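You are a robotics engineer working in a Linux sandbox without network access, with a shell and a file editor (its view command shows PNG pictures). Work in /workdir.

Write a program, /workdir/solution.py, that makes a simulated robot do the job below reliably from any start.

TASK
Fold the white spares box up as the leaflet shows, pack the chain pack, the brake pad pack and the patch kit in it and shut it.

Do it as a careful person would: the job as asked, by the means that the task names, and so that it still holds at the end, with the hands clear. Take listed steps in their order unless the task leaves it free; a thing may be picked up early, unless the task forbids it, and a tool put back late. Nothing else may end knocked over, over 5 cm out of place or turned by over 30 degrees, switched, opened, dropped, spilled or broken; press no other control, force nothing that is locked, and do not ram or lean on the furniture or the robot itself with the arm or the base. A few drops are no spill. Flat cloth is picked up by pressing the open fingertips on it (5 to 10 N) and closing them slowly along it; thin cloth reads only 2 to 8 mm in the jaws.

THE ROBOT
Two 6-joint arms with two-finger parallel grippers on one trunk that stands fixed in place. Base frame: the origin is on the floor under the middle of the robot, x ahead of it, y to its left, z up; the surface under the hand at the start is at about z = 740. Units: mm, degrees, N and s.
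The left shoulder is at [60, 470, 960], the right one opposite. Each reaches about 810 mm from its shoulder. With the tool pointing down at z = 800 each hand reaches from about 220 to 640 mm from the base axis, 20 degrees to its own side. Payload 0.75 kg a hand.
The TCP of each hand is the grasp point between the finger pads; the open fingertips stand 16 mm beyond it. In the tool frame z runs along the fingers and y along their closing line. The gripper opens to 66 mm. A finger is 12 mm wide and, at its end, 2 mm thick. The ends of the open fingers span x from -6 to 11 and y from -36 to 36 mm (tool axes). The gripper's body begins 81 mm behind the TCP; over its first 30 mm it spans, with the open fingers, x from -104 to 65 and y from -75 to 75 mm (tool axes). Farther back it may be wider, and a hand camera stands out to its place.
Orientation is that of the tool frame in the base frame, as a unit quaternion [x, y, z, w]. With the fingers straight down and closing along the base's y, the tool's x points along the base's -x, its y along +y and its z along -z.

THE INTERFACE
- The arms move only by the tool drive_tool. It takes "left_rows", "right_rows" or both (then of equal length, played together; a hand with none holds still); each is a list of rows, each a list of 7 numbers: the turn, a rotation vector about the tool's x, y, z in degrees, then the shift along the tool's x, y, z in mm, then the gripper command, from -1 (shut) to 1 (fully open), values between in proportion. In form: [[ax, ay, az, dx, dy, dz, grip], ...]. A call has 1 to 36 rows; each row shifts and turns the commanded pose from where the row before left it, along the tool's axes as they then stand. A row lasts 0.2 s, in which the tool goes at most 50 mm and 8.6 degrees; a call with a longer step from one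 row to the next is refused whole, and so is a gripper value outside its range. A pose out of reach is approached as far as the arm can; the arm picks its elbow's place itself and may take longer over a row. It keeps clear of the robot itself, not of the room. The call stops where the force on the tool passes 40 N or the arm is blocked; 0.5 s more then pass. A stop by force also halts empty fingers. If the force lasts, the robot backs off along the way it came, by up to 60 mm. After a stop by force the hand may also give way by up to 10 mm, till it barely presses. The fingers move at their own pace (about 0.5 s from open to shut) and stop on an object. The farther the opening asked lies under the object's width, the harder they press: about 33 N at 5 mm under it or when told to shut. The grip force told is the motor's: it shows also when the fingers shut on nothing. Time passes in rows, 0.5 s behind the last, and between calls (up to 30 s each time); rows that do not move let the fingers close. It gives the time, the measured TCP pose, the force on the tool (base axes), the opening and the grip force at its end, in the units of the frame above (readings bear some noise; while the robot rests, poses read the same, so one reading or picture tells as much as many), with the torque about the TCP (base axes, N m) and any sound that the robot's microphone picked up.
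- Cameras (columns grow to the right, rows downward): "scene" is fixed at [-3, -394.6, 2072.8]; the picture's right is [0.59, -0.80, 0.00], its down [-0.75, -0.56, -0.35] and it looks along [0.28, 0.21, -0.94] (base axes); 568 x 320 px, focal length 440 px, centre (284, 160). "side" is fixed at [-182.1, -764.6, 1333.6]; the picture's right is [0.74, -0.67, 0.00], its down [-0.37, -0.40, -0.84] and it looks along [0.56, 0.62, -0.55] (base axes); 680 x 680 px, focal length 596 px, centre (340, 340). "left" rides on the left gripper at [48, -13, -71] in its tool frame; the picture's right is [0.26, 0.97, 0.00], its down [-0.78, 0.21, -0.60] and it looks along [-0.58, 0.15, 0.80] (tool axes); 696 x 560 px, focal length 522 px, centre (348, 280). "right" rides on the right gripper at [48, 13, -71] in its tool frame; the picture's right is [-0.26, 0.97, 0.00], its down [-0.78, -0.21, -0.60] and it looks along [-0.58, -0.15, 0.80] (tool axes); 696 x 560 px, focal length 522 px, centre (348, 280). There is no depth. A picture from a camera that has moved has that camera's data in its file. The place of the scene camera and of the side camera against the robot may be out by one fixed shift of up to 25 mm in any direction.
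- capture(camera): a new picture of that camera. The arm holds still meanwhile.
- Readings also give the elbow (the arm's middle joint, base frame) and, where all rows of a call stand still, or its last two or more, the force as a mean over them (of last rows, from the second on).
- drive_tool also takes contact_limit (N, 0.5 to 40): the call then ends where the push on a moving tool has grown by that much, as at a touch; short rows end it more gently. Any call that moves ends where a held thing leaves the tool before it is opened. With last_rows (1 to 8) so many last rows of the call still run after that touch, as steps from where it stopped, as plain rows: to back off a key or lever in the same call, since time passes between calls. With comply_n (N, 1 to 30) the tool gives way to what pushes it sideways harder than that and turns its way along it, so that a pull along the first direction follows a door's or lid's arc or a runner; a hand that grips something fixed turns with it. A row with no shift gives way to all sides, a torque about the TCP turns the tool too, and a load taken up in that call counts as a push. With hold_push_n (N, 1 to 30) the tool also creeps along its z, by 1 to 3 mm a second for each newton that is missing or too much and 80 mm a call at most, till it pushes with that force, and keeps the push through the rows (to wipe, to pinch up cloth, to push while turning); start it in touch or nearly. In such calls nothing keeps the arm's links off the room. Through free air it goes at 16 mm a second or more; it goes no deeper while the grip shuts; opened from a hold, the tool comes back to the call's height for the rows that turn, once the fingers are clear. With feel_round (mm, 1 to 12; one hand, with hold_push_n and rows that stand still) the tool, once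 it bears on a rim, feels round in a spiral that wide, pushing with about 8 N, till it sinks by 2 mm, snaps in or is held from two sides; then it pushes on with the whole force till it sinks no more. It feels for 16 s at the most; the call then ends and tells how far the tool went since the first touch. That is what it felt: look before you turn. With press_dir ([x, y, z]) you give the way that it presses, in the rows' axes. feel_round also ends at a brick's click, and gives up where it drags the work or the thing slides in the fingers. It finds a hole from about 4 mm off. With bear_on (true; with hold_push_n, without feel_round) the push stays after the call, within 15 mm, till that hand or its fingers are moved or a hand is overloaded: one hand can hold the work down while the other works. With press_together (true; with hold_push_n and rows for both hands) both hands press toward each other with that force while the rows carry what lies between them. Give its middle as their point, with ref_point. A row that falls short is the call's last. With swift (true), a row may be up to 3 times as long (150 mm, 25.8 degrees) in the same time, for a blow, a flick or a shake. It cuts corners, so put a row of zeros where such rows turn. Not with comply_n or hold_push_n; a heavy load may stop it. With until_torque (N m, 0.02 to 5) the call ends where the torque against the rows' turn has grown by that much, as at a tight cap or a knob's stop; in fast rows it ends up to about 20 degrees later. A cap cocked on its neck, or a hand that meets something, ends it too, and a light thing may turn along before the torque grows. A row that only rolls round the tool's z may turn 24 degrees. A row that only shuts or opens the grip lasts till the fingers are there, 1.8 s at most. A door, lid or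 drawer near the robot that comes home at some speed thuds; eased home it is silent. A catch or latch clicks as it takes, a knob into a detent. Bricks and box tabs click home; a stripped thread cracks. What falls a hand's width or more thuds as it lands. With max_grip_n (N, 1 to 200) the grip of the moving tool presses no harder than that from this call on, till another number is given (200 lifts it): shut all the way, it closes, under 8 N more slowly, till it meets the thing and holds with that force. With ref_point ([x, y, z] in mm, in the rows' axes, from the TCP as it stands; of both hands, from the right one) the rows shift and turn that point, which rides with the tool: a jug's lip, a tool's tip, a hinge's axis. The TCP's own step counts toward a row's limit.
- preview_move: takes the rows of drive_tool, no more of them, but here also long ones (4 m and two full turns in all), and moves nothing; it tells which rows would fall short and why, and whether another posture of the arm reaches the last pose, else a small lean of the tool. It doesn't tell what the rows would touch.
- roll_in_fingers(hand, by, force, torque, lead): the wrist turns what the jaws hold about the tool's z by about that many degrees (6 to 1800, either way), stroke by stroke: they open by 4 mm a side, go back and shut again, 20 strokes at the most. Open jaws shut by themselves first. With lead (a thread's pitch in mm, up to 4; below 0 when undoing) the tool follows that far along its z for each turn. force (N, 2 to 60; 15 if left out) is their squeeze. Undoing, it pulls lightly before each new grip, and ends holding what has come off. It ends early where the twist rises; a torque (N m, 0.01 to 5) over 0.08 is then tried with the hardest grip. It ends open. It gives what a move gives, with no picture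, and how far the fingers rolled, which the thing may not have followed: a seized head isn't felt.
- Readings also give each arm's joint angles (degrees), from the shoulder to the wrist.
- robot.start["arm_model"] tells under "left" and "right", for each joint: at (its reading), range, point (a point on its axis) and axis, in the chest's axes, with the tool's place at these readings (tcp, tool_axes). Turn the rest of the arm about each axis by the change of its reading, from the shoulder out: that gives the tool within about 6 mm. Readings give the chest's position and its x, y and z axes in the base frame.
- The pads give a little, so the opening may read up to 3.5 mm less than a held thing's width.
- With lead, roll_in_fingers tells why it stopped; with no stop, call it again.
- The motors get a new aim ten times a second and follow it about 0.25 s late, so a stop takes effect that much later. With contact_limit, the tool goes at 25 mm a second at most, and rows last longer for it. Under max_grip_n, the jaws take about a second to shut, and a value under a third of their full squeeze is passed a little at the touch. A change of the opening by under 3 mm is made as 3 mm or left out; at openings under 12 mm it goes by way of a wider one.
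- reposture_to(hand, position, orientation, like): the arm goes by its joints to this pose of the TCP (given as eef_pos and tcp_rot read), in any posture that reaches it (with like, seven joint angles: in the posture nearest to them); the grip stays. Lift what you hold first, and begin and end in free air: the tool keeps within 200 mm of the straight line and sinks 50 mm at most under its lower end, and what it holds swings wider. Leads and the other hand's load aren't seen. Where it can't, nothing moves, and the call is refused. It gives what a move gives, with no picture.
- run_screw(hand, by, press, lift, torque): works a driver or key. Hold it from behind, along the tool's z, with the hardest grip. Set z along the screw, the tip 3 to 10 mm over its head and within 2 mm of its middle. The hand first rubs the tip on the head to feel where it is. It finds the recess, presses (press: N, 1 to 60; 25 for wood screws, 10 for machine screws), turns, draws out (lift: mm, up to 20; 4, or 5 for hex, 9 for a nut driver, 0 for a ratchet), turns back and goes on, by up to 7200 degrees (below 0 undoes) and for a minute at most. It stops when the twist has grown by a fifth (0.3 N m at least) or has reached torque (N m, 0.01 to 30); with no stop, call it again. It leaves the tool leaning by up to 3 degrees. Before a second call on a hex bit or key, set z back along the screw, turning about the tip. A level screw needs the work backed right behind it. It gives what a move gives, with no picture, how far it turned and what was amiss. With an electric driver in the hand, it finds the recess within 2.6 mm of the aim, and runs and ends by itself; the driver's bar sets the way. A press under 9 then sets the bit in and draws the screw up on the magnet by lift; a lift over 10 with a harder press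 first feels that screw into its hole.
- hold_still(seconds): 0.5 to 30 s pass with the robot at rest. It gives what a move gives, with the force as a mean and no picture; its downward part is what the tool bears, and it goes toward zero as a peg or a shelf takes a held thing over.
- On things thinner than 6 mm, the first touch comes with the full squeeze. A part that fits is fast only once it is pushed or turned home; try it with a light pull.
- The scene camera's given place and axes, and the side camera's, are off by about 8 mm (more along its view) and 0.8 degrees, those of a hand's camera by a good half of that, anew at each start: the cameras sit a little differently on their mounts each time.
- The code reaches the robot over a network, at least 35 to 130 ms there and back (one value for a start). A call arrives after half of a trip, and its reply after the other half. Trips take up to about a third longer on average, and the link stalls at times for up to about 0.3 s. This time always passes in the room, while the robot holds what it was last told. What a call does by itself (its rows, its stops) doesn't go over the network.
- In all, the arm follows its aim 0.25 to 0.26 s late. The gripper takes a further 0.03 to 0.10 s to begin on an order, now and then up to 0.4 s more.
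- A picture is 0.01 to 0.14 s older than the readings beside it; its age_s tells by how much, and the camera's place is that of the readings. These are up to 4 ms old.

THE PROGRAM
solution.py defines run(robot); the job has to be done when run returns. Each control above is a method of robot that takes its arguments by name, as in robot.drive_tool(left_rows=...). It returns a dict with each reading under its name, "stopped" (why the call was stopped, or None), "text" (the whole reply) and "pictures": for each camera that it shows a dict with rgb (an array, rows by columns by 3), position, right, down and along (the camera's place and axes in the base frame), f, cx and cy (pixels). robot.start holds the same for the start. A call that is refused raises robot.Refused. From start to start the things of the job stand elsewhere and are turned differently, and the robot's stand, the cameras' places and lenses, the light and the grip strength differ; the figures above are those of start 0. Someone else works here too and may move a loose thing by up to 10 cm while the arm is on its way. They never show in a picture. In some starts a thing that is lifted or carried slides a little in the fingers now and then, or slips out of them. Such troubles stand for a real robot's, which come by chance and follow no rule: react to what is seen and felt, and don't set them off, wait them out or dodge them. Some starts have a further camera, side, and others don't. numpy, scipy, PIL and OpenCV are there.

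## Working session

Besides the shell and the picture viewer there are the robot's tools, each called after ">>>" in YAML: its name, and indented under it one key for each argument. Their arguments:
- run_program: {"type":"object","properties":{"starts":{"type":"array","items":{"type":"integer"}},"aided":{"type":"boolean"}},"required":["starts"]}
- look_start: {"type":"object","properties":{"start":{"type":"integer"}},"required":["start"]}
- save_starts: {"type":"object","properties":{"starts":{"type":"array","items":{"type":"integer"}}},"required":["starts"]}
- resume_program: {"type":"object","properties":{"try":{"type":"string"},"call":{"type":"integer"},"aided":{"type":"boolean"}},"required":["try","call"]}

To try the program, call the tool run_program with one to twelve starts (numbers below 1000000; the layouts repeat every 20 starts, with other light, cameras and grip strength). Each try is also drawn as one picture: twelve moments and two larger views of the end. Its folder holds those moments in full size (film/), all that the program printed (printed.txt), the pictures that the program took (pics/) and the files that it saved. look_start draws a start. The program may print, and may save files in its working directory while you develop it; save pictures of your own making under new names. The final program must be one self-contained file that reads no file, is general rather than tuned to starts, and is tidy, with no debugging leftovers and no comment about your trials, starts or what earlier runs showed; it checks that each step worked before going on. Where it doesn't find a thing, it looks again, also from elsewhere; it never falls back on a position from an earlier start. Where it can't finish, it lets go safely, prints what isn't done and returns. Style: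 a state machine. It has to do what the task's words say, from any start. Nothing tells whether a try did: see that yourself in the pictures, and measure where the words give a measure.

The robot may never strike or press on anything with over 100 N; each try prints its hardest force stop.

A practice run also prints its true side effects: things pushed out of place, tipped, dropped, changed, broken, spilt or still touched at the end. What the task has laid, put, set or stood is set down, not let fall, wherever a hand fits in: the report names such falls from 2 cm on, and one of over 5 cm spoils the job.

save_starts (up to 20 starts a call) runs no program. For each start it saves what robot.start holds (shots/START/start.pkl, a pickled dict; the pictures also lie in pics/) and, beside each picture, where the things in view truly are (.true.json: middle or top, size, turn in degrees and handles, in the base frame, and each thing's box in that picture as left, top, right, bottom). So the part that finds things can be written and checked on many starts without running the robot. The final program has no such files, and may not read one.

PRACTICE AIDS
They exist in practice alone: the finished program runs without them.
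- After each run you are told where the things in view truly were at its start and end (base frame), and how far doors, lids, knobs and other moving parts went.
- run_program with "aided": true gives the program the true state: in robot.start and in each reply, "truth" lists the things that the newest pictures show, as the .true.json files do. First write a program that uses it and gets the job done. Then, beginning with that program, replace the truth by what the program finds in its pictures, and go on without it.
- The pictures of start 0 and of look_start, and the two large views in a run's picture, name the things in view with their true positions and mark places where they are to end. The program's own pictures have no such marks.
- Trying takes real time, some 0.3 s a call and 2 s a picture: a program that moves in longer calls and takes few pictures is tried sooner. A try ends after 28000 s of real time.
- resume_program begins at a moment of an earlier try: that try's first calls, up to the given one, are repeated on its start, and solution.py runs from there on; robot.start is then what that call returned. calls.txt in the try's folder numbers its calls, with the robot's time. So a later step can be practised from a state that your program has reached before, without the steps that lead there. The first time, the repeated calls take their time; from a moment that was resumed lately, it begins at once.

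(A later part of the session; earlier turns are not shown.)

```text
start 216: the program ran to its end; ended at 1430 s after 580 calls; force stops 0; side effects: none; picture: runs/112_start216/film.png
truly, at the start (base frame, mm): white spares box middle [375.0, -236.0, 741.0], turned -178.0 degrees; chain pack middle [466.0, 63.0, 759.0], turned -94.0 degrees; white spares box inside top [375.0, -237.0, 743.0], turned -178.0 degrees; brake pad pack middle [379.0, 71.0, 758.0], turned -97.0 degrees; patch kit middle [294.0, 79.0, 758.0], turned -101.0 degrees; white spares box front wall middle [371.0, -128.0, 741.0], turned to -0.0 degrees (shut 90.0, open 0.0); white spares box wall top middle [370.0, -98.0, 741.0], turned to -0.0 degrees (shut 90.0, open 0.0); white spares box inner wall middle [368.0, -68.0, 741.0], turned to -0.0 degrees (shut 90.0, open 0.0); white spares box right side middle [252.0, -240.0, 741.0], turned to 0.0 degrees (shut 90.0, open 0.0); white spares box right front ear middle [248.0, -133.0, 741.0], turned to -0.0 degrees (shut 90.0, open 0.0); white spares box left side middle [498.0, -231.0, 741.0], turned to 0.0 degrees (shut 90.0, open 0.0); white spares box left front ear middle [494.0, -124.0, 741.0], turned to -0.0 degrees (shut 90.0, open 0.0); white spares box back wall middle [379.0, -344.0, 741.0], turned to -0.0 degrees (shut 90.0, open 0.0); spares board middle [379.0, 71.0, 744.0], turned -95.0 degrees; white spares box right back ear middle [256.0, -348.0, 741.0], turned to 0.0 degrees (shut 90.0, open 0.0); white spares box left back ear middle [502.0, -338.0, 741.0], turned to 0.0 degrees (shut 90.0, open 0.0)
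truly, at the end (base frame, mm): white spares box middle [345.0, -130.0, 741.0], turned 176.0 degrees; chain pack middle [401.0, -132.0, 753.0], turned -94.0 degrees; white spares box inside top [345.0, -132.0, 743.0], turned 176.0 degrees; brake pad pack middle [291.0, -118.0, 752.0], turned -93.0 degrees; patch kit middle [346.0, -122.0, 752.0], turned -94.0 degrees; white spares box back wall middle [340.0, -212.0, 768.0], turned to 87.8 degrees (shut 90.0, open 0.0); white spares box right back ear middle [273.0, -204.0, 768.0], turned to 89.6 degrees (shut 90.0, open 0.0); white spares box left back ear middle [407.0, -213.0, 768.0], turned to 89.5 degrees (shut 90.0, open 0.0); white spares box lid middle [345.0, -137.0, 791.0], turned to 94.7 degrees (shut 90.0, open 0.0); spares board middle [379.0, 71.0, 744.0], turned -95.0 degrees; white spares box right lid wing middle [253.0, -129.0, 771.0], turned to 91.4 degrees (shut 90.0, open 0.0); white spares box right side middle [249.0, -124.0, 768.0], turned to 89.7 degrees (shut 90.0, open 0.0); white spares box left lid wing middle [436.0, -140.0, 771.0], turned to 92.7 degrees (shut 90.0, open 0.0); white spares box wall top middle [350.0, -52.0, 795.0], turned to 82.9 degrees (shut 90.0, open 0.0); white spares box left side middle [441.0, -136.0, 768.0], turned to 90.8 degrees (shut 90.0, open 0.0); white spares box right front ear middle [283.0, -47.0, 768.0], turned to 89.6 degrees (shut 90.0, open 0.0)
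truly, parts that move: white spares box front wall turns from 90 (shut) to 0 (open) degrees: -0 at the start, -3.3 to 90.5 on the way, 89.5 at the end; white spares box wall top turns from 90 (shut) to 0 (open) degrees: -0 at the start, -0.1 to 130.5 on the way, 82.9 at the end; white spares box inner wall turns from 90 (shut) to 0 (open) degrees: -0 at the start, -0 to 108.5 on the way, 96.3 at the end; white spares box right side turns from 90 (shut) to 0 (open) degrees: 0 at the start, 0 to 148.9 on the way, 89.7 at the end; white spares box right front ear turns from 90 (shut) to 0 (open) degrees: -0 at the start, -30.7 to 154.1 on the way, 89.6 at the end; white spares box left side turns from 90 (shut) to 0 (open) degrees: 0 at the start, 0 to 156.4 on the way, 90.8 at the end; white spares box left front ear turns from 90 (shut) to 0 (open) degrees: -0 at the start, -57.5 to 150.4 on the way, 89.6 at the end; white spares box back wall turns from 90 (shut) to 0 (open) degrees: -0 at the start, -1.1 to 90.6 on the way, 87.8 at the end
The box is folded, packed and shut.

start 217: the program ran to its end; ended at 1349 s after 561 calls; force stops 0; side effects: none; picture: runs/112_start217/film.png
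truly, at the start (base frame, mm): white spares box middle [432.0, -261.0, 741.0], turned 163.0 degrees; chain pack middle [490.0, 93.0, 759.0], turned -96.0 degrees; white spares box inside top [432.0, -262.0, 743.0], turned 163.0 degrees; brake pad pack middle [403.0, 105.0, 758.0], turned -100.0 degrees; patch kit middle [319.0, 116.0, 758.0], turned -103.0 degrees; spares board middle [403.0, 105.0, 744.0], turned -98.0 degrees; white spares box right front ear middle [347.0, -121.0, 741.0], turned to -0.0 degrees (shut 90.0, open 0.0); white spares box right side middle [315.0, -224.0, 741.0], turned to 0.0 degrees (shut 90.0, open 0.0); white spares box front wall middle [465.0, -157.0, 741.0], turned to -0.0 degrees (shut 90.0, open 0.0); white spares box wall top middle [474.0, -129.0, 741.0], turned to -0.0 degrees (shut 90.0, open 0.0); white spares box inner wall middle [482.0, -101.0, 741.0], turned to -0.0 degrees (shut 90.0, open 0.0); white spares box right back ear middle [283.0, -327.0, 741.0], turned to 0.0 degrees (shut 90.0, open 0.0); white spares box back wall middle [400.0, -364.0, 741.0], turned to -0.0 degrees (shut 90.0, open 0.0); white spares box left front ear middle [582.0, -195.0, 741.0], turned to -0.0 degrees (shut 90.0, open 0.0); white spares box left side middle [550.0, -298.0, 741.0], turned to 0.0 degrees (shut 90.0, open 0.0); white spares box right lid wing middle [261.0, -432.0, 741.0], turned to 0.0 degrees (shut 90.0, open 0.0)
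truly, at the end (base frame, mm): white spares box middle [352.0, -121.0, 741.0], turned 177.0 degrees; chain pack middle [407.0, -126.0, 753.0], turned -92.0 degrees; white spares box inside top [352.0, -123.0, 743.0], turned 177.0 degrees; brake pad pack middle [298.0, -110.0, 752.0], turned -89.0 degrees; patch kit middle [352.0, -113.0, 752.0], turned -91.0 degrees; white spares box back wall middle [349.0, -204.0, 768.0], turned to 87.8 degrees (shut 90.0, open 0.0); white spares box right back ear middle [281.0, -196.0, 768.0], turned to 89.5 degrees (shut 90.0, open 0.0); white spares box left back ear middle [416.0, -203.0, 768.0], turned to 89.5 degrees (shut 90.0, open 0.0); white spares box lid middle [352.0, -128.0, 792.0], turned to 93.8 degrees (shut 90.0, open 0.0); spares board middle [403.0, 105.0, 744.0], turned -98.0 degrees; white spares box right lid wing middle [261.0, -121.0, 772.0], turned to 91.7 degrees (shut 90.0, open 0.0); white spares box right side middle [256.0, -117.0, 768.0], turned to 89.5 degrees (shut 90.0, open 0.0); white spares box wall top middle [356.0, -43.0, 795.0], turned to 83.8 degrees (shut 90.0, open 0.0); white spares box left lid wing middle [443.0, -129.0, 772.0], turned to 92.7 degrees (shut 90.0, open 0.0); white spares box right front ear middle [289.0, -40.0, 768.0], turned to 89.6 degrees (shut 90.0, open 0.0); white spares box left side middle [449.0, -125.0, 768.0], turned to 89.5 degrees (shut 90.0, open 0.0)
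truly, parts that move: white spares box right front ear turns from 90 (shut) to 0 (open) degrees: -0 at the start, -19.9 to 150.5 on the way, 89.6 at the end; white spares box right side turns from 90 (shut) to 0 (open) degrees: 0 at the start, 0 to 144.9 on the way, 89.5 at the end; white spares box front wall turns from 90 (shut) to 0 (open) degrees: -0 at the start, -1.9 to 90.5 on the way, 89.5 at the end; white spares box wall top turns from 90 (shut) to 0 (open) degrees: -0 at the start, -0.1 to 130.3 on the way, 83.8 at the end; white spares box inner wall turns from 90 (shut) to 0 (open) degrees: -0 at the start, -0 to 107.7 on the way, 95.3 at the end; white spares box right back ear turns from 90 (shut) to 0 (open) degrees: 0 at the start, -20.1 to 158 on the way, 89.5 at the end; white spares box back wall turns from 90 (shut) to 0 (open) degrees: -0 at the start, -1 to 90.6 on the way, 87.8 at the end; white spares box left front ear turns from 90 (shut) to 0 (open) degrees: -0 at the start, -25.4 to 151.2 on the way, 89.6 at the end
The box is folded, packed and shut.

start 218: the program ran to its end; ended at 1785 s after 779 calls; force stops 0; side effects: none; picture: runs/112_start218/film.png
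truly, at the start (base frame, mm): white spares box middle [369.0, -249.0, 741.0], turned 179.0 degrees; chain pack middle [494.0, 96.0, 759.0], turned -82.0 degrees; white spares box inside top [369.0, -250.0, 743.0], turned 179.0 degrees; brake pad pack middle [406.0, 86.0, 758.0], turned -86.0 degrees; patch kit middle [322.0, 77.0, 758.0], turned -89.0 degrees; spares board middle [406.0, 86.0, 744.0], turned -84.0 degrees; white spares box inner wall middle [371.0, -81.0, 741.0], turned to -0.0 degrees (shut 90.0, open 0.0); white spares box wall top middle [371.0, -110.0, 741.0], turned to -0.0 degrees (shut 90.0, open 0.0); white spares box back wall middle [368.0, -357.0, 741.0], turned to -0.0 degrees (shut 90.0, open 0.0); white spares box front wall middle [371.0, -140.0, 741.0], turned to -0.0 degrees (shut 90.0, open 0.0); white spares box left side middle [493.0, -250.0, 741.0], turned to 0.0 degrees (shut 90.0, open 0.0); white spares box left back ear middle [491.0, -357.0, 741.0], turned to 0.0 degrees (shut 90.0, open 0.0); white spares box right front ear middle [248.0, -140.0, 741.0], turned to -0.0 degrees (shut 90.0, open 0.0); white spares box right side middle [246.0, -247.0, 741.0], turned to 0.0 degrees (shut 90.0, open 0.0); box leaflet middle [651.0, -272.0, 873.0], turned -92.0 degrees; white spares box left front ear middle [494.0, -142.0, 741.0], turned to -0.0 degrees (shut 90.0, open 0.0)
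truly, at the end (base frame, mm): white spares box middle [386.0, -136.0, 742.0], turned 155.0 degrees; chain pack middle [494.0, 96.0, 759.0], turned -82.0 degrees; white spares box inside top [385.0, -138.0, 743.0], turned 155.0 degrees; brake pad pack middle [406.0, 86.0, 758.0], turned -86.0 degrees; patch kit middle [322.0, 77.0, 758.0], turned -89.0 degrees; white spares box left lid wing middle [386.0, -374.0, 759.0], turned to 60.1 degrees (shut 90.0, open 0.0); spares board middle [406.0, 86.0, 744.0], turned -84.0 degrees; white spares box left back ear middle [413.0, -234.0, 768.0], turned to 92.6 degrees (shut 90.0, open 0.0); white spares box lid middle [295.0, -327.0, 741.0], turned to 0.0 degrees (shut 90.0, open 0.0); white spares box lid flap middle [253.0, -416.0, 742.0], turned to 0.4 degrees (shut 90.0, open 0.0); white spares box back wall middle [339.0, -234.0, 742.0], turned to -0.0 degrees (shut 90.0, open 0.0); white spares box right back ear middle [292.0, -177.0, 768.0], turned to 92.5 degrees (shut 90.0, open 0.0); white spares box right front ear middle [358.0, -37.0, 768.0], turned to 89.6 degrees (shut 90.0, open 0.0); white spares box wall top middle [419.0, -65.0, 795.0], turned to 81.3 degrees (shut 90.0, open 0.0); white spares box left side middle [473.0, -177.0, 768.0], turned to 90.8 degrees (shut 90.0, open 0.0); white spares box right lid wing middle [192.0, -282.0, 742.0], turned to 0.5 degrees (shut 90.0, open 0.0)
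truly, parts that move: white spares box inner wall turns from 90 (shut) to 0 (open) degrees: -0 at the start, -0 to 107.4 on the way, 97.9 at the end; white spares box wall top turns from 90 (shut) to 0 (open) degrees: -0 at the start, -0.1 to 132.4 on the way, 81.3 at the end; white spares box back wall turns from 90 (shut) to 0 (open) degrees: -0 at the start, -8 to 0.4 on the way, -0 at the end; white spares box front wall turns from 90 (shut) to 0 (open) degrees: -0 at the start, -4.3 to 90.4 on the way, 89.5 at the end; white spares box left side turns from 90 (shut) to 0 (open) degrees: 0 at the start, 0 to 148.8 on the way, 90.8 at the end; white spares box left back ear turns from 90 (shut) to 0 (open) degrees: 0 at the start, -30.5 to 158.1 on the way, 92.6 at the end; white spares box right front ear turns from 90 (shut) to 0 (open) degrees: -0 at the start, -25.2 to 150.6 on the way, 89.6 at the end; white spares box right side turns from 90 (shut) to 0 (open) degrees: 0 at the start, 0 to 146.9 on the way, 89.4 at the end
Not done: fold the lid's wings; fold the lid's flap; raise the back wall and the lid; pack the three spares; shut the box.

start 219: the program ran to its end; ended at 1404 s after 578 calls; force stops 0; side effects: none; picture: runs/112_start219/film.png
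truly, at the start (base frame, mm): white spares box middle [366.0, -223.0, 741.0], turned -180.0 degrees; chain pack middle [461.0, 97.0, 759.0], turned -106.0 degrees; white spares box inside top [366.0, -225.0, 743.0], turned -180.0 degrees; brake pad pack middle [377.0, 123.0, 758.0], turned -110.0 degrees; patch kit middle [296.0, 149.0, 758.0], turned -113.0 degrees; spares board middle [377.0, 123.0, 744.0], turned -108.0 degrees; white spares box inner wall middle [365.0, -56.0, 741.0], turned to -0.0 degrees (shut 90.0, open 0.0); white spares box wall top middle [366.0, -85.0, 741.0], turned to -0.0 degrees (shut 90.0, open 0.0); white spares box front wall middle [366.0, -115.0, 741.0], turned to -0.0 degrees (shut 90.0, open 0.0); white spares box back wall middle [366.0, -332.0, 741.0], turned to -0.0 degrees (shut 90.0, open 0.0); white spares box right side middle [243.0, -224.0, 741.0], turned to 0.0 degrees (shut 90.0, open 0.0); white spares box left side middle [489.0, -223.0, 741.0], turned to 0.0 degrees (shut 90.0, open 0.0); white spares box right front ear middle [243.0, -116.0, 741.0], turned to -0.0 degrees (shut 90.0, open 0.0); white spares box right back ear middle [243.0, -331.0, 741.0], turned to 0.0 degrees (shut 90.0, open 0.0); white spares box left front ear middle [489.0, -116.0, 741.0], turned to -0.0 degrees (shut 90.0, open 0.0); white spares box left back ear middle [489.0, -331.0, 741.0], turned to 0.0 degrees (shut 90.0, open 0.0)
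truly, at the end (base frame, mm): white spares box middle [346.0, -125.0, 741.0], turned 179.0 degrees; chain pack middle [395.0, -130.0, 753.0], turned -90.0 degrees; white spares box inside top [346.0, -126.0, 743.0], turned 179.0 degrees; brake pad pack middle [288.0, -115.0, 752.0], turned -90.0 degrees; patch kit middle [340.0, -120.0, 752.0], turned -90.0 degrees; white spares box back wall middle [345.0, -207.0, 768.0], turned to 87.8 degrees (shut 90.0, open 0.0); white spares box right back ear middle [278.0, -202.0, 768.0], turned to 89.5 degrees (shut 90.0, open 0.0); spares board middle [377.0, 123.0, 744.0], turned -108.0 degrees; white spares box left back ear middle [412.0, -204.0, 768.0], turned to 89.5 degrees (shut 90.0, open 0.0); white spares box lid middle [346.0, -132.0, 791.0], turned to 94.7 degrees (shut 90.0, open 0.0); white spares box right lid wing middle [255.0, -128.0, 771.0], turned to 91.3 degrees (shut 90.0, open 0.0); white spares box right side middle [250.0, -123.0, 768.0], turned to 89.7 degrees (shut 90.0, open 0.0); white spares box wall top middle [347.0, -46.0, 795.0], turned to 82.9 degrees (shut 90.0, open 0.0); white spares box left lid wing middle [438.0, -130.0, 771.0], turned to 89.8 degrees (shut 90.0, open 0.0); white spares box left side middle [443.0, -126.0, 768.0], turned to 89.7 degrees (shut 90.0, open 0.0); white spares box right front ear middle [280.0, -45.0, 768.0], turned to 89.6 degrees (shut 90.0, open 0.0)
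truly, parts that move: white spares box inner wall turns from 90 (shut) to 0 (open) degrees: -0 at the start, -0 to 104.8 on the way, 96.3 at the end; white spares box wall top turns from 90 (shut) to 0 (open) degrees: -0 at the start, -0.1 to 127.8 on the way, 82.9 at the end; white spares box front wall turns from 90 (shut) to 0 (open) degrees: -0 at the start, -1.9 to 90.5 on the way, 89.5 at the end; white spares box back wall turns from 90 (shut) to 0 (open) degrees: -0 at the start, -0.8 to 90.6 on the way, 87.8 at the end; white spares box right side turns from 90 (shut) to 0 (open) degrees: 0 at the start, 0 to 145.4 on the way, 89.7 at the end; white spares box left side turns from 90 (shut) to 0 (open) degrees: 0 at the start, 0 to 148.3 on the way, 89.7 at the end; white spares box right front ear turns from 90 (shut) to 0 (open) degrees: -0 at the start, -21 to 149.3 on the way, 89.6 at the end; white spares box right back ear turns from 90 (shut) to 0 (open) degrees: 0 at the start, -21.3 to 157.9 on the way, 89.5 at the end
The box is folded, packed and shut.

start 220: the program ran to its end; ended at 1278 s after 512 calls; force stops 0; side effects: none; picture: runs/112_start220/film.png
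truly, at the start (base frame, mm): white spares box middle [374.0, -262.0, 741.0], turned -176.0 degrees; chain pack middle [496.0, 101.0, 759.0], turned -104.0 degrees; white spares box inside top [374.0, -264.0, 743.0], turned -176.0 degrees; brake pad pack middle [411.0, 125.0, 758.0], turned -108.0 degrees; patch kit middle [329.0, 148.0, 758.0], turned -111.0 degrees; spares board middle [411.0, 125.0, 744.0], turned -106.0 degrees; white spares box inner wall middle [363.0, -95.0, 741.0], turned to -0.0 degrees (shut 90.0, open 0.0); white spares box wall top middle [365.0, -124.0, 741.0], turned to -0.0 degrees (shut 90.0, open 0.0); white spares box front wall middle [367.0, -154.0, 741.0], turned to -0.0 degrees (shut 90.0, open 0.0); white spares box right front ear middle [244.0, -163.0, 741.0], turned to -0.0 degrees (shut 90.0, open 0.0); white spares box right side middle [251.0, -271.0, 741.0], turned to 0.0 degrees (shut 90.0, open 0.0); white spares box left front ear middle [489.0, -146.0, 741.0], turned to -0.0 degrees (shut 90.0, open 0.0); white spares box left side middle [497.0, -254.0, 741.0], turned to 0.0 degrees (shut 90.0, open 0.0); white spares box right back ear middle [259.0, -378.0, 741.0], turned to 0.0 degrees (shut 90.0, open 0.0); white spares box back wall middle [381.0, -370.0, 741.0], turned to -0.0 degrees (shut 90.0, open 0.0); white spares box left back ear middle [504.0, -361.0, 741.0], turned to 0.0 degrees (shut 90.0, open 0.0)
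truly, at the end (base frame, mm): white spares box middle [347.0, -124.0, 741.0], turned 178.0 degrees; chain pack middle [401.0, -128.0, 753.0], turned -93.0 degrees; brake pad pack middle [295.0, -112.0, 752.0], turned -91.0 degrees; patch kit middle [348.0, -118.0, 752.0], turned -92.0 degrees; white spares box back wall middle [344.0, -207.0, 768.0], turned to 87.8 degrees (shut 90.0, open 0.0); white spares box right back ear middle [277.0, -200.0, 768.0], turned to 89.8 degrees (shut 90.0, open 0.0); white spares box left back ear middle [411.0, -205.0, 768.0], turned to 89.5 degrees (shut 90.0, open 0.0); white spares box lid middle [347.0, -131.0, 791.0], turned to 94.5 degrees (shut 90.0, open 0.0); spares board middle [411.0, 125.0, 744.0], turned -106.0 degrees; white spares box right lid wing middle [255.0, -125.0, 771.0], turned to 91.1 degrees (shut 90.0, open 0.0); white spares box right side middle [250.0, -121.0, 768.0], turned to 89.6 degrees (shut 90.0, open 0.0); white spares box wall top middle [350.0, -46.0, 795.0], turned to 84.2 degrees (shut 90.0, open 0.0); white spares box left lid wing middle [437.0, -132.0, 771.0], turned to 93.5 degrees (shut 90.0, open 0.0); white spares box left side middle [443.0, -127.0, 768.0], turned to 90.4 degrees (shut 90.0, open 0.0); white spares box front wall middle [350.0, -42.0, 768.0], turned to 89.5 degrees (shut 90.0, open 0.0); white spares box inner wall middle [350.0, -49.0, 769.0], turned to 95.0 degrees (shut 90.0, open 0.0)
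truly, parts that move: white spares box inner wall turns from 90 (shut) to 0 (open) degrees: -0 at the start, -0 to 105.8 on the way, 95 at the end; white spares box wall top turns from 90 (shut) to 0 (open) degrees: -0 at the start, -0.1 to 130.5 on the way, 84.2 at the end; white spares box front wall turns from 90 (shut) to 0 (open) degrees: -0 at the start, -2.2 to 90.5 on the way, 89.5 at the end; white spares box right front ear turns from 90 (shut) to 0 (open) degrees: -0 at the start, -19 to 150 on the way, 89.6 at the end; white spares box right side turns from 90 (shut) to 0 (open) degrees: 0 at the start, 0 to 144.6 on the way, 89.6 at the end; white spares box left front ear turns from 90 (shut) to 0 (open) degrees: -0 at the start, -27.3 to 149.9 on the way, 89.6 at the end; white spares box left side turns from 90 (shut) to 0 (open) degrees: 0 at the start, 0 to 147.6 on the way, 90.4 at the end; white spares box right back ear turns from 90 (shut) to 0 (open) degrees: 0 at the start, -19.3 to 157.2 on the way, 89.8 at the end
The box is folded, packed and shut.
```

```bash
cd /workdir; ls dev; cat dev/final.sh; cat dev/build.sh; wc -l dev/*.py; cut -c1-200 runs/112_start214/printed.txt | head -40; echo; cat runs/112_start218/printed.txt; ls runs/112_start214 runs/112_start218; ls runs/112_start214/pics | wc -l
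```

```text
a_geom.py
b_vision.py
b_wpacks.py
base0.py
bench.py
build.sh
c_motion.py
crops.py
d_sight.py
dbg.py
e1.py
e2.py
e3.py
e4.py
e5.py
e6.py
e7.py
e_hinge.py
f_folds.py
final.sh
final_v1.py.txt
fitblank.py
fitfinger.py
g_pack.py
h_job.py
heal.py
kin.py
lib1.py
lint.py
mont.py
old_b_vision_c10.py.txt
old_b_vision_c8.py.txt
old_d_sight_c8.py.txt
old_f_folds_c7.py.txt
p_arm.py
p_look.py
p_look2.py
picsat.py
pr.sh
rawlook.py
replay.py
s1.py
s2.py
scan.py
sol_109.py.txt
sub.py
t_err.py
t_err2.py
t_err3.py
t_kp.py
t_kp2.py
t_kp3.py
t_lag.py
t_lag2.py
t_start.py
thumbs.py
util.py
x1.py
x2.py
x3.py
y0.py
y1.py
y2.py
z.py
z_drops.py.txt
zoom.py
#!/bin/bash
# the final program: the parts without their development lines
cd /workdir/dev; cat [a-h]_*.py | grep -v '#dev$' > ../solution.py; python3 -m py_compile ../solution.py; python3 lint.py
#!/bin/bash
# build.sh extra.py [checkpoint.pkl]
cd /workdir/dev; cat [a-h]_*.py dbg.py $1 > ../solution.py
if [ -n "$2" ]; then python3 - $2 <<'P' >> ../solution.py
import sys,base64,zlib,pickle
d=pickle.load(open('/workdir/runs/'+sys.argv[1],'rb')); d=pickle.dumps(d.get('state',d)); print('CKPT =',base64.b64encode(zlib.compress(d))); print('resume at call',pickle.loads(d)['n'],file=sys.stderr)
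P
fi
python3 -m py_compile ../solution.py
   238 dev/a_geom.py
   311 dev/b_vision.py
    78 dev/b_wpacks.py
    36 dev/base0.py
    31 dev/bench.py
   241 dev/c_motion.py
     9 dev/crops.py
   246 dev/d_sight.py
   152 dev/dbg.py
    20 dev/e1.py
    22 dev/e2.py
    23 dev/e3.py
    19 dev/e4.py
    23 dev/e5.py
    27 dev/e6.py
    22 dev/e7.py
   102 dev/e_hinge.py
   463 dev/f_folds.py
    79 dev/fitblank.py
    53 dev/fitfinger.py
   166 dev/g_pack.py
   229 dev/h_job.py
    18 dev/heal.py
    32 dev/kin.py
    79 dev/lib1.py
    30 dev/lint.py
    13 dev/mont.py
    25 dev/p_arm.py
    21 dev/p_look.py
    29 dev/p_look2.py
    11 dev/picsat.py
     8 dev/rawlook.py
    25 dev/replay.py
    10 dev/s1.py
    13 dev/s2.py
    42 dev/scan.py
     5 dev/sub.py
    14 dev/t_err.py
    30 dev/t_err2.py
    23 dev/t_err3.py
    17 dev/t_kp.py
     7 dev/t_kp2.py
    16 dev/t_kp3.py
    21 dev/t_lag.py
    13 dev/t_lag2.py
    13 dev/t_start.py
    10 dev/thumbs.py
    17 dev/util.py
    38 dev/x1.py
    19 dev/x2.py
    33 dev/x3.py
    70 dev/y0.py
    79 dev/y1.py
    89 dev/y2.py
     1 dev/z.py
    14 dev/zoom.py
  3475 total
Trying again to turn the ears in: a pose is out of reach
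Trying again to turn the ears in: stopped in row 5 (left hand): the force on the tool passed its limit at 40 N (the readings are from after the stop); the commanded pose is now the measured one
Trying again to turn the ears in: stopped in row 6 (left hand): the force on the tool passed its limit at 40 N (the readings are from after the stop); the commanded pose is now the measured one
Trying again to turn the ears in: the card is not between the fingers
Trying again to roll the front wall and lock its tabs: stopped in row 7 (left hand): the force on the tool passed its limit at 40 N (the readings are from after the stop); the commanded pose is now th
Trying again to roll the front wall and lock its tabs: the inner wall does not turn down
Trying again to roll the front wall and lock its tabs: the inner wall does not turn down
Trying again to roll the front wall and lock its tabs: the inner wall does not turn down
Trying again to roll the front wall and lock its tabs: the inner wall does not turn down
Trying again to roll the front wall and lock its tabs: the inner wall does not turn down
Trying again to roll the front wall and lock its tabs: stopped in row 4 (left hand): the force on the tool passed its limit at 41 N (the readings are from after the stop); the commanded pose is now th
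Trying again to roll the front wall and lock its tabs: stopped in row 2 (left hand): the force on the tool passed its limit at 44 N (the readings are from after the stop); the commanded pose is now th
Trying again to roll the front wall and lock its tabs: the inner wall does not turn down
Trying again to roll the front wall and lock its tabs: stopped in row 14 (left hand): the force on the tool passed its limit at 44 N (the readings are from after the stop); the commanded pose is now t
Trying again to roll the front wall and lock its tabs: the inner wall does not turn down
Trying again to roll the front wall and lock its tabs: the inner wall does not turn down
Trying again to roll the front wall and lock its tabs: stopped in row 2 (left hand): the force on the tool passed its limit at 43 N (the readings are from after the stop); the commanded pose is now th
Trying again to roll the front wall and lock its tabs: stopped in row 2 (left hand): the force on the tool passed its limit at 42 N (the readings are from after the stop); the commanded pose is now th
Trying again to roll the front wall and lock its tabs: the inner wall does not turn down
Trying again to roll the front wall and lock its tabs: stopped in row 3 (left hand): the force on the tool passed its limit at 41 N (the readings are from after the stop); the commanded pose is now th
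Trying again to roll the front wall and lock its tabs: stopped in row 2 (left hand): the force on the tool passed its limit at 45 N (the readings are from after the stop); the commanded pose is now th
Trying again to roll the front wall and lock its tabs: stopped in row 2 (left hand): the force on the tool passed its limit at 45 N (the readings are from after the stop); the commanded pose is now th
Trying again to roll the front wall and lock its tabs: stopped in row 14 (left hand): the force on the tool passed its limit at 46 N (the readings are from after the stop); the commanded pose is now t
Trying again to roll the front wall and lock its tabs: stopped in row 14 (left hand): the force on the tool passed its limit at 44 N (the readings are from after the stop); the commanded pose is now t
Trying again to roll the front wall and lock its tabs: stopped in row 14 (left hand): the force on the tool passed its limit at 46 N (the readings are from after the stop); the commanded pose is now t
Trying again to roll the front wall and lock its tabs: stopped in row 14 (left hand): the force on the tool passed its limit at 46 N (the readings are from after the stop); the commanded pose is now t
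Trying again to roll the front wall and lock its tabs: stopped in row 2 (left hand): the force on the tool passed its limit at 42 N (the readings are from after the stop); the commanded pose is now th
Trying again to roll the front wall and lock its tabs: stopped in row 14 (left hand): the force on the tool passed its limit at 43 N (the readings are from after the stop); the commanded pose is now t
Trying again to roll the front wall and lock its tabs: stopped in row 2 (left hand): the force on the tool passed its limit at 44 N (the readings are from after the stop); the commanded pose is now th
Trying again to roll the front wall and lock its tabs: stopped in row 14 (left hand): the force on the tool passed its limit at 43 N (the readings are from after the stop); the commanded pose is now t
Trying again to roll the front wall and lock its tabs: stopped in row 2 (left hand): the force on the tool passed its limit at 44 N (the readings are from after the stop); the commanded pose is now th
Trying again to roll the front wall and lock its tabs: stopped in row 14 (left hand): the force on the tool passed its limit at 44 N (the readings are from after the stop); the commanded pose is now t
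Trying again to roll the front wall and lock its tabs: stopped in row 14 (left hand): the force on the tool passed its limit at 45 N (the readings are from after the stop); the commanded pose is now t
Trying again to roll the front wall and lock its tabs: stopped in row 14 (left hand): the force on the tool passed its limit at 43 N (the readings are from after the stop); the commanded pose is now t
Trying again to roll the front wall and lock its tabs: the inner wall does not turn down
Trying again to roll the front wall and lock its tabs: stopped in row 3 (left hand): the force on the tool passed its limit at 43 N (the readings are from after the stop); the commanded pose is now th
Trying again to roll the front wall and lock its tabs: stopped in row 14 (left hand): the force on the tool passed its limit at 47 N (the readings are from after the stop); the commanded pose is now t
Not done: roll the front wall and lock its tabs; fold the lid's wings; fold the lid's flap; raise the back wall and the lid; pack the three spares; shut the box.

Not done: fold the lid's wings; fold the lid's flap; raise the back wall and the lid; pack the three spares; shut the box.
runs/112_start214:
calls.txt
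film
film.png
pics
printed.txt
solution.py

runs/112_start218:
calls.txt
film
film.png
pics
printed.txt
solution.py
572
```

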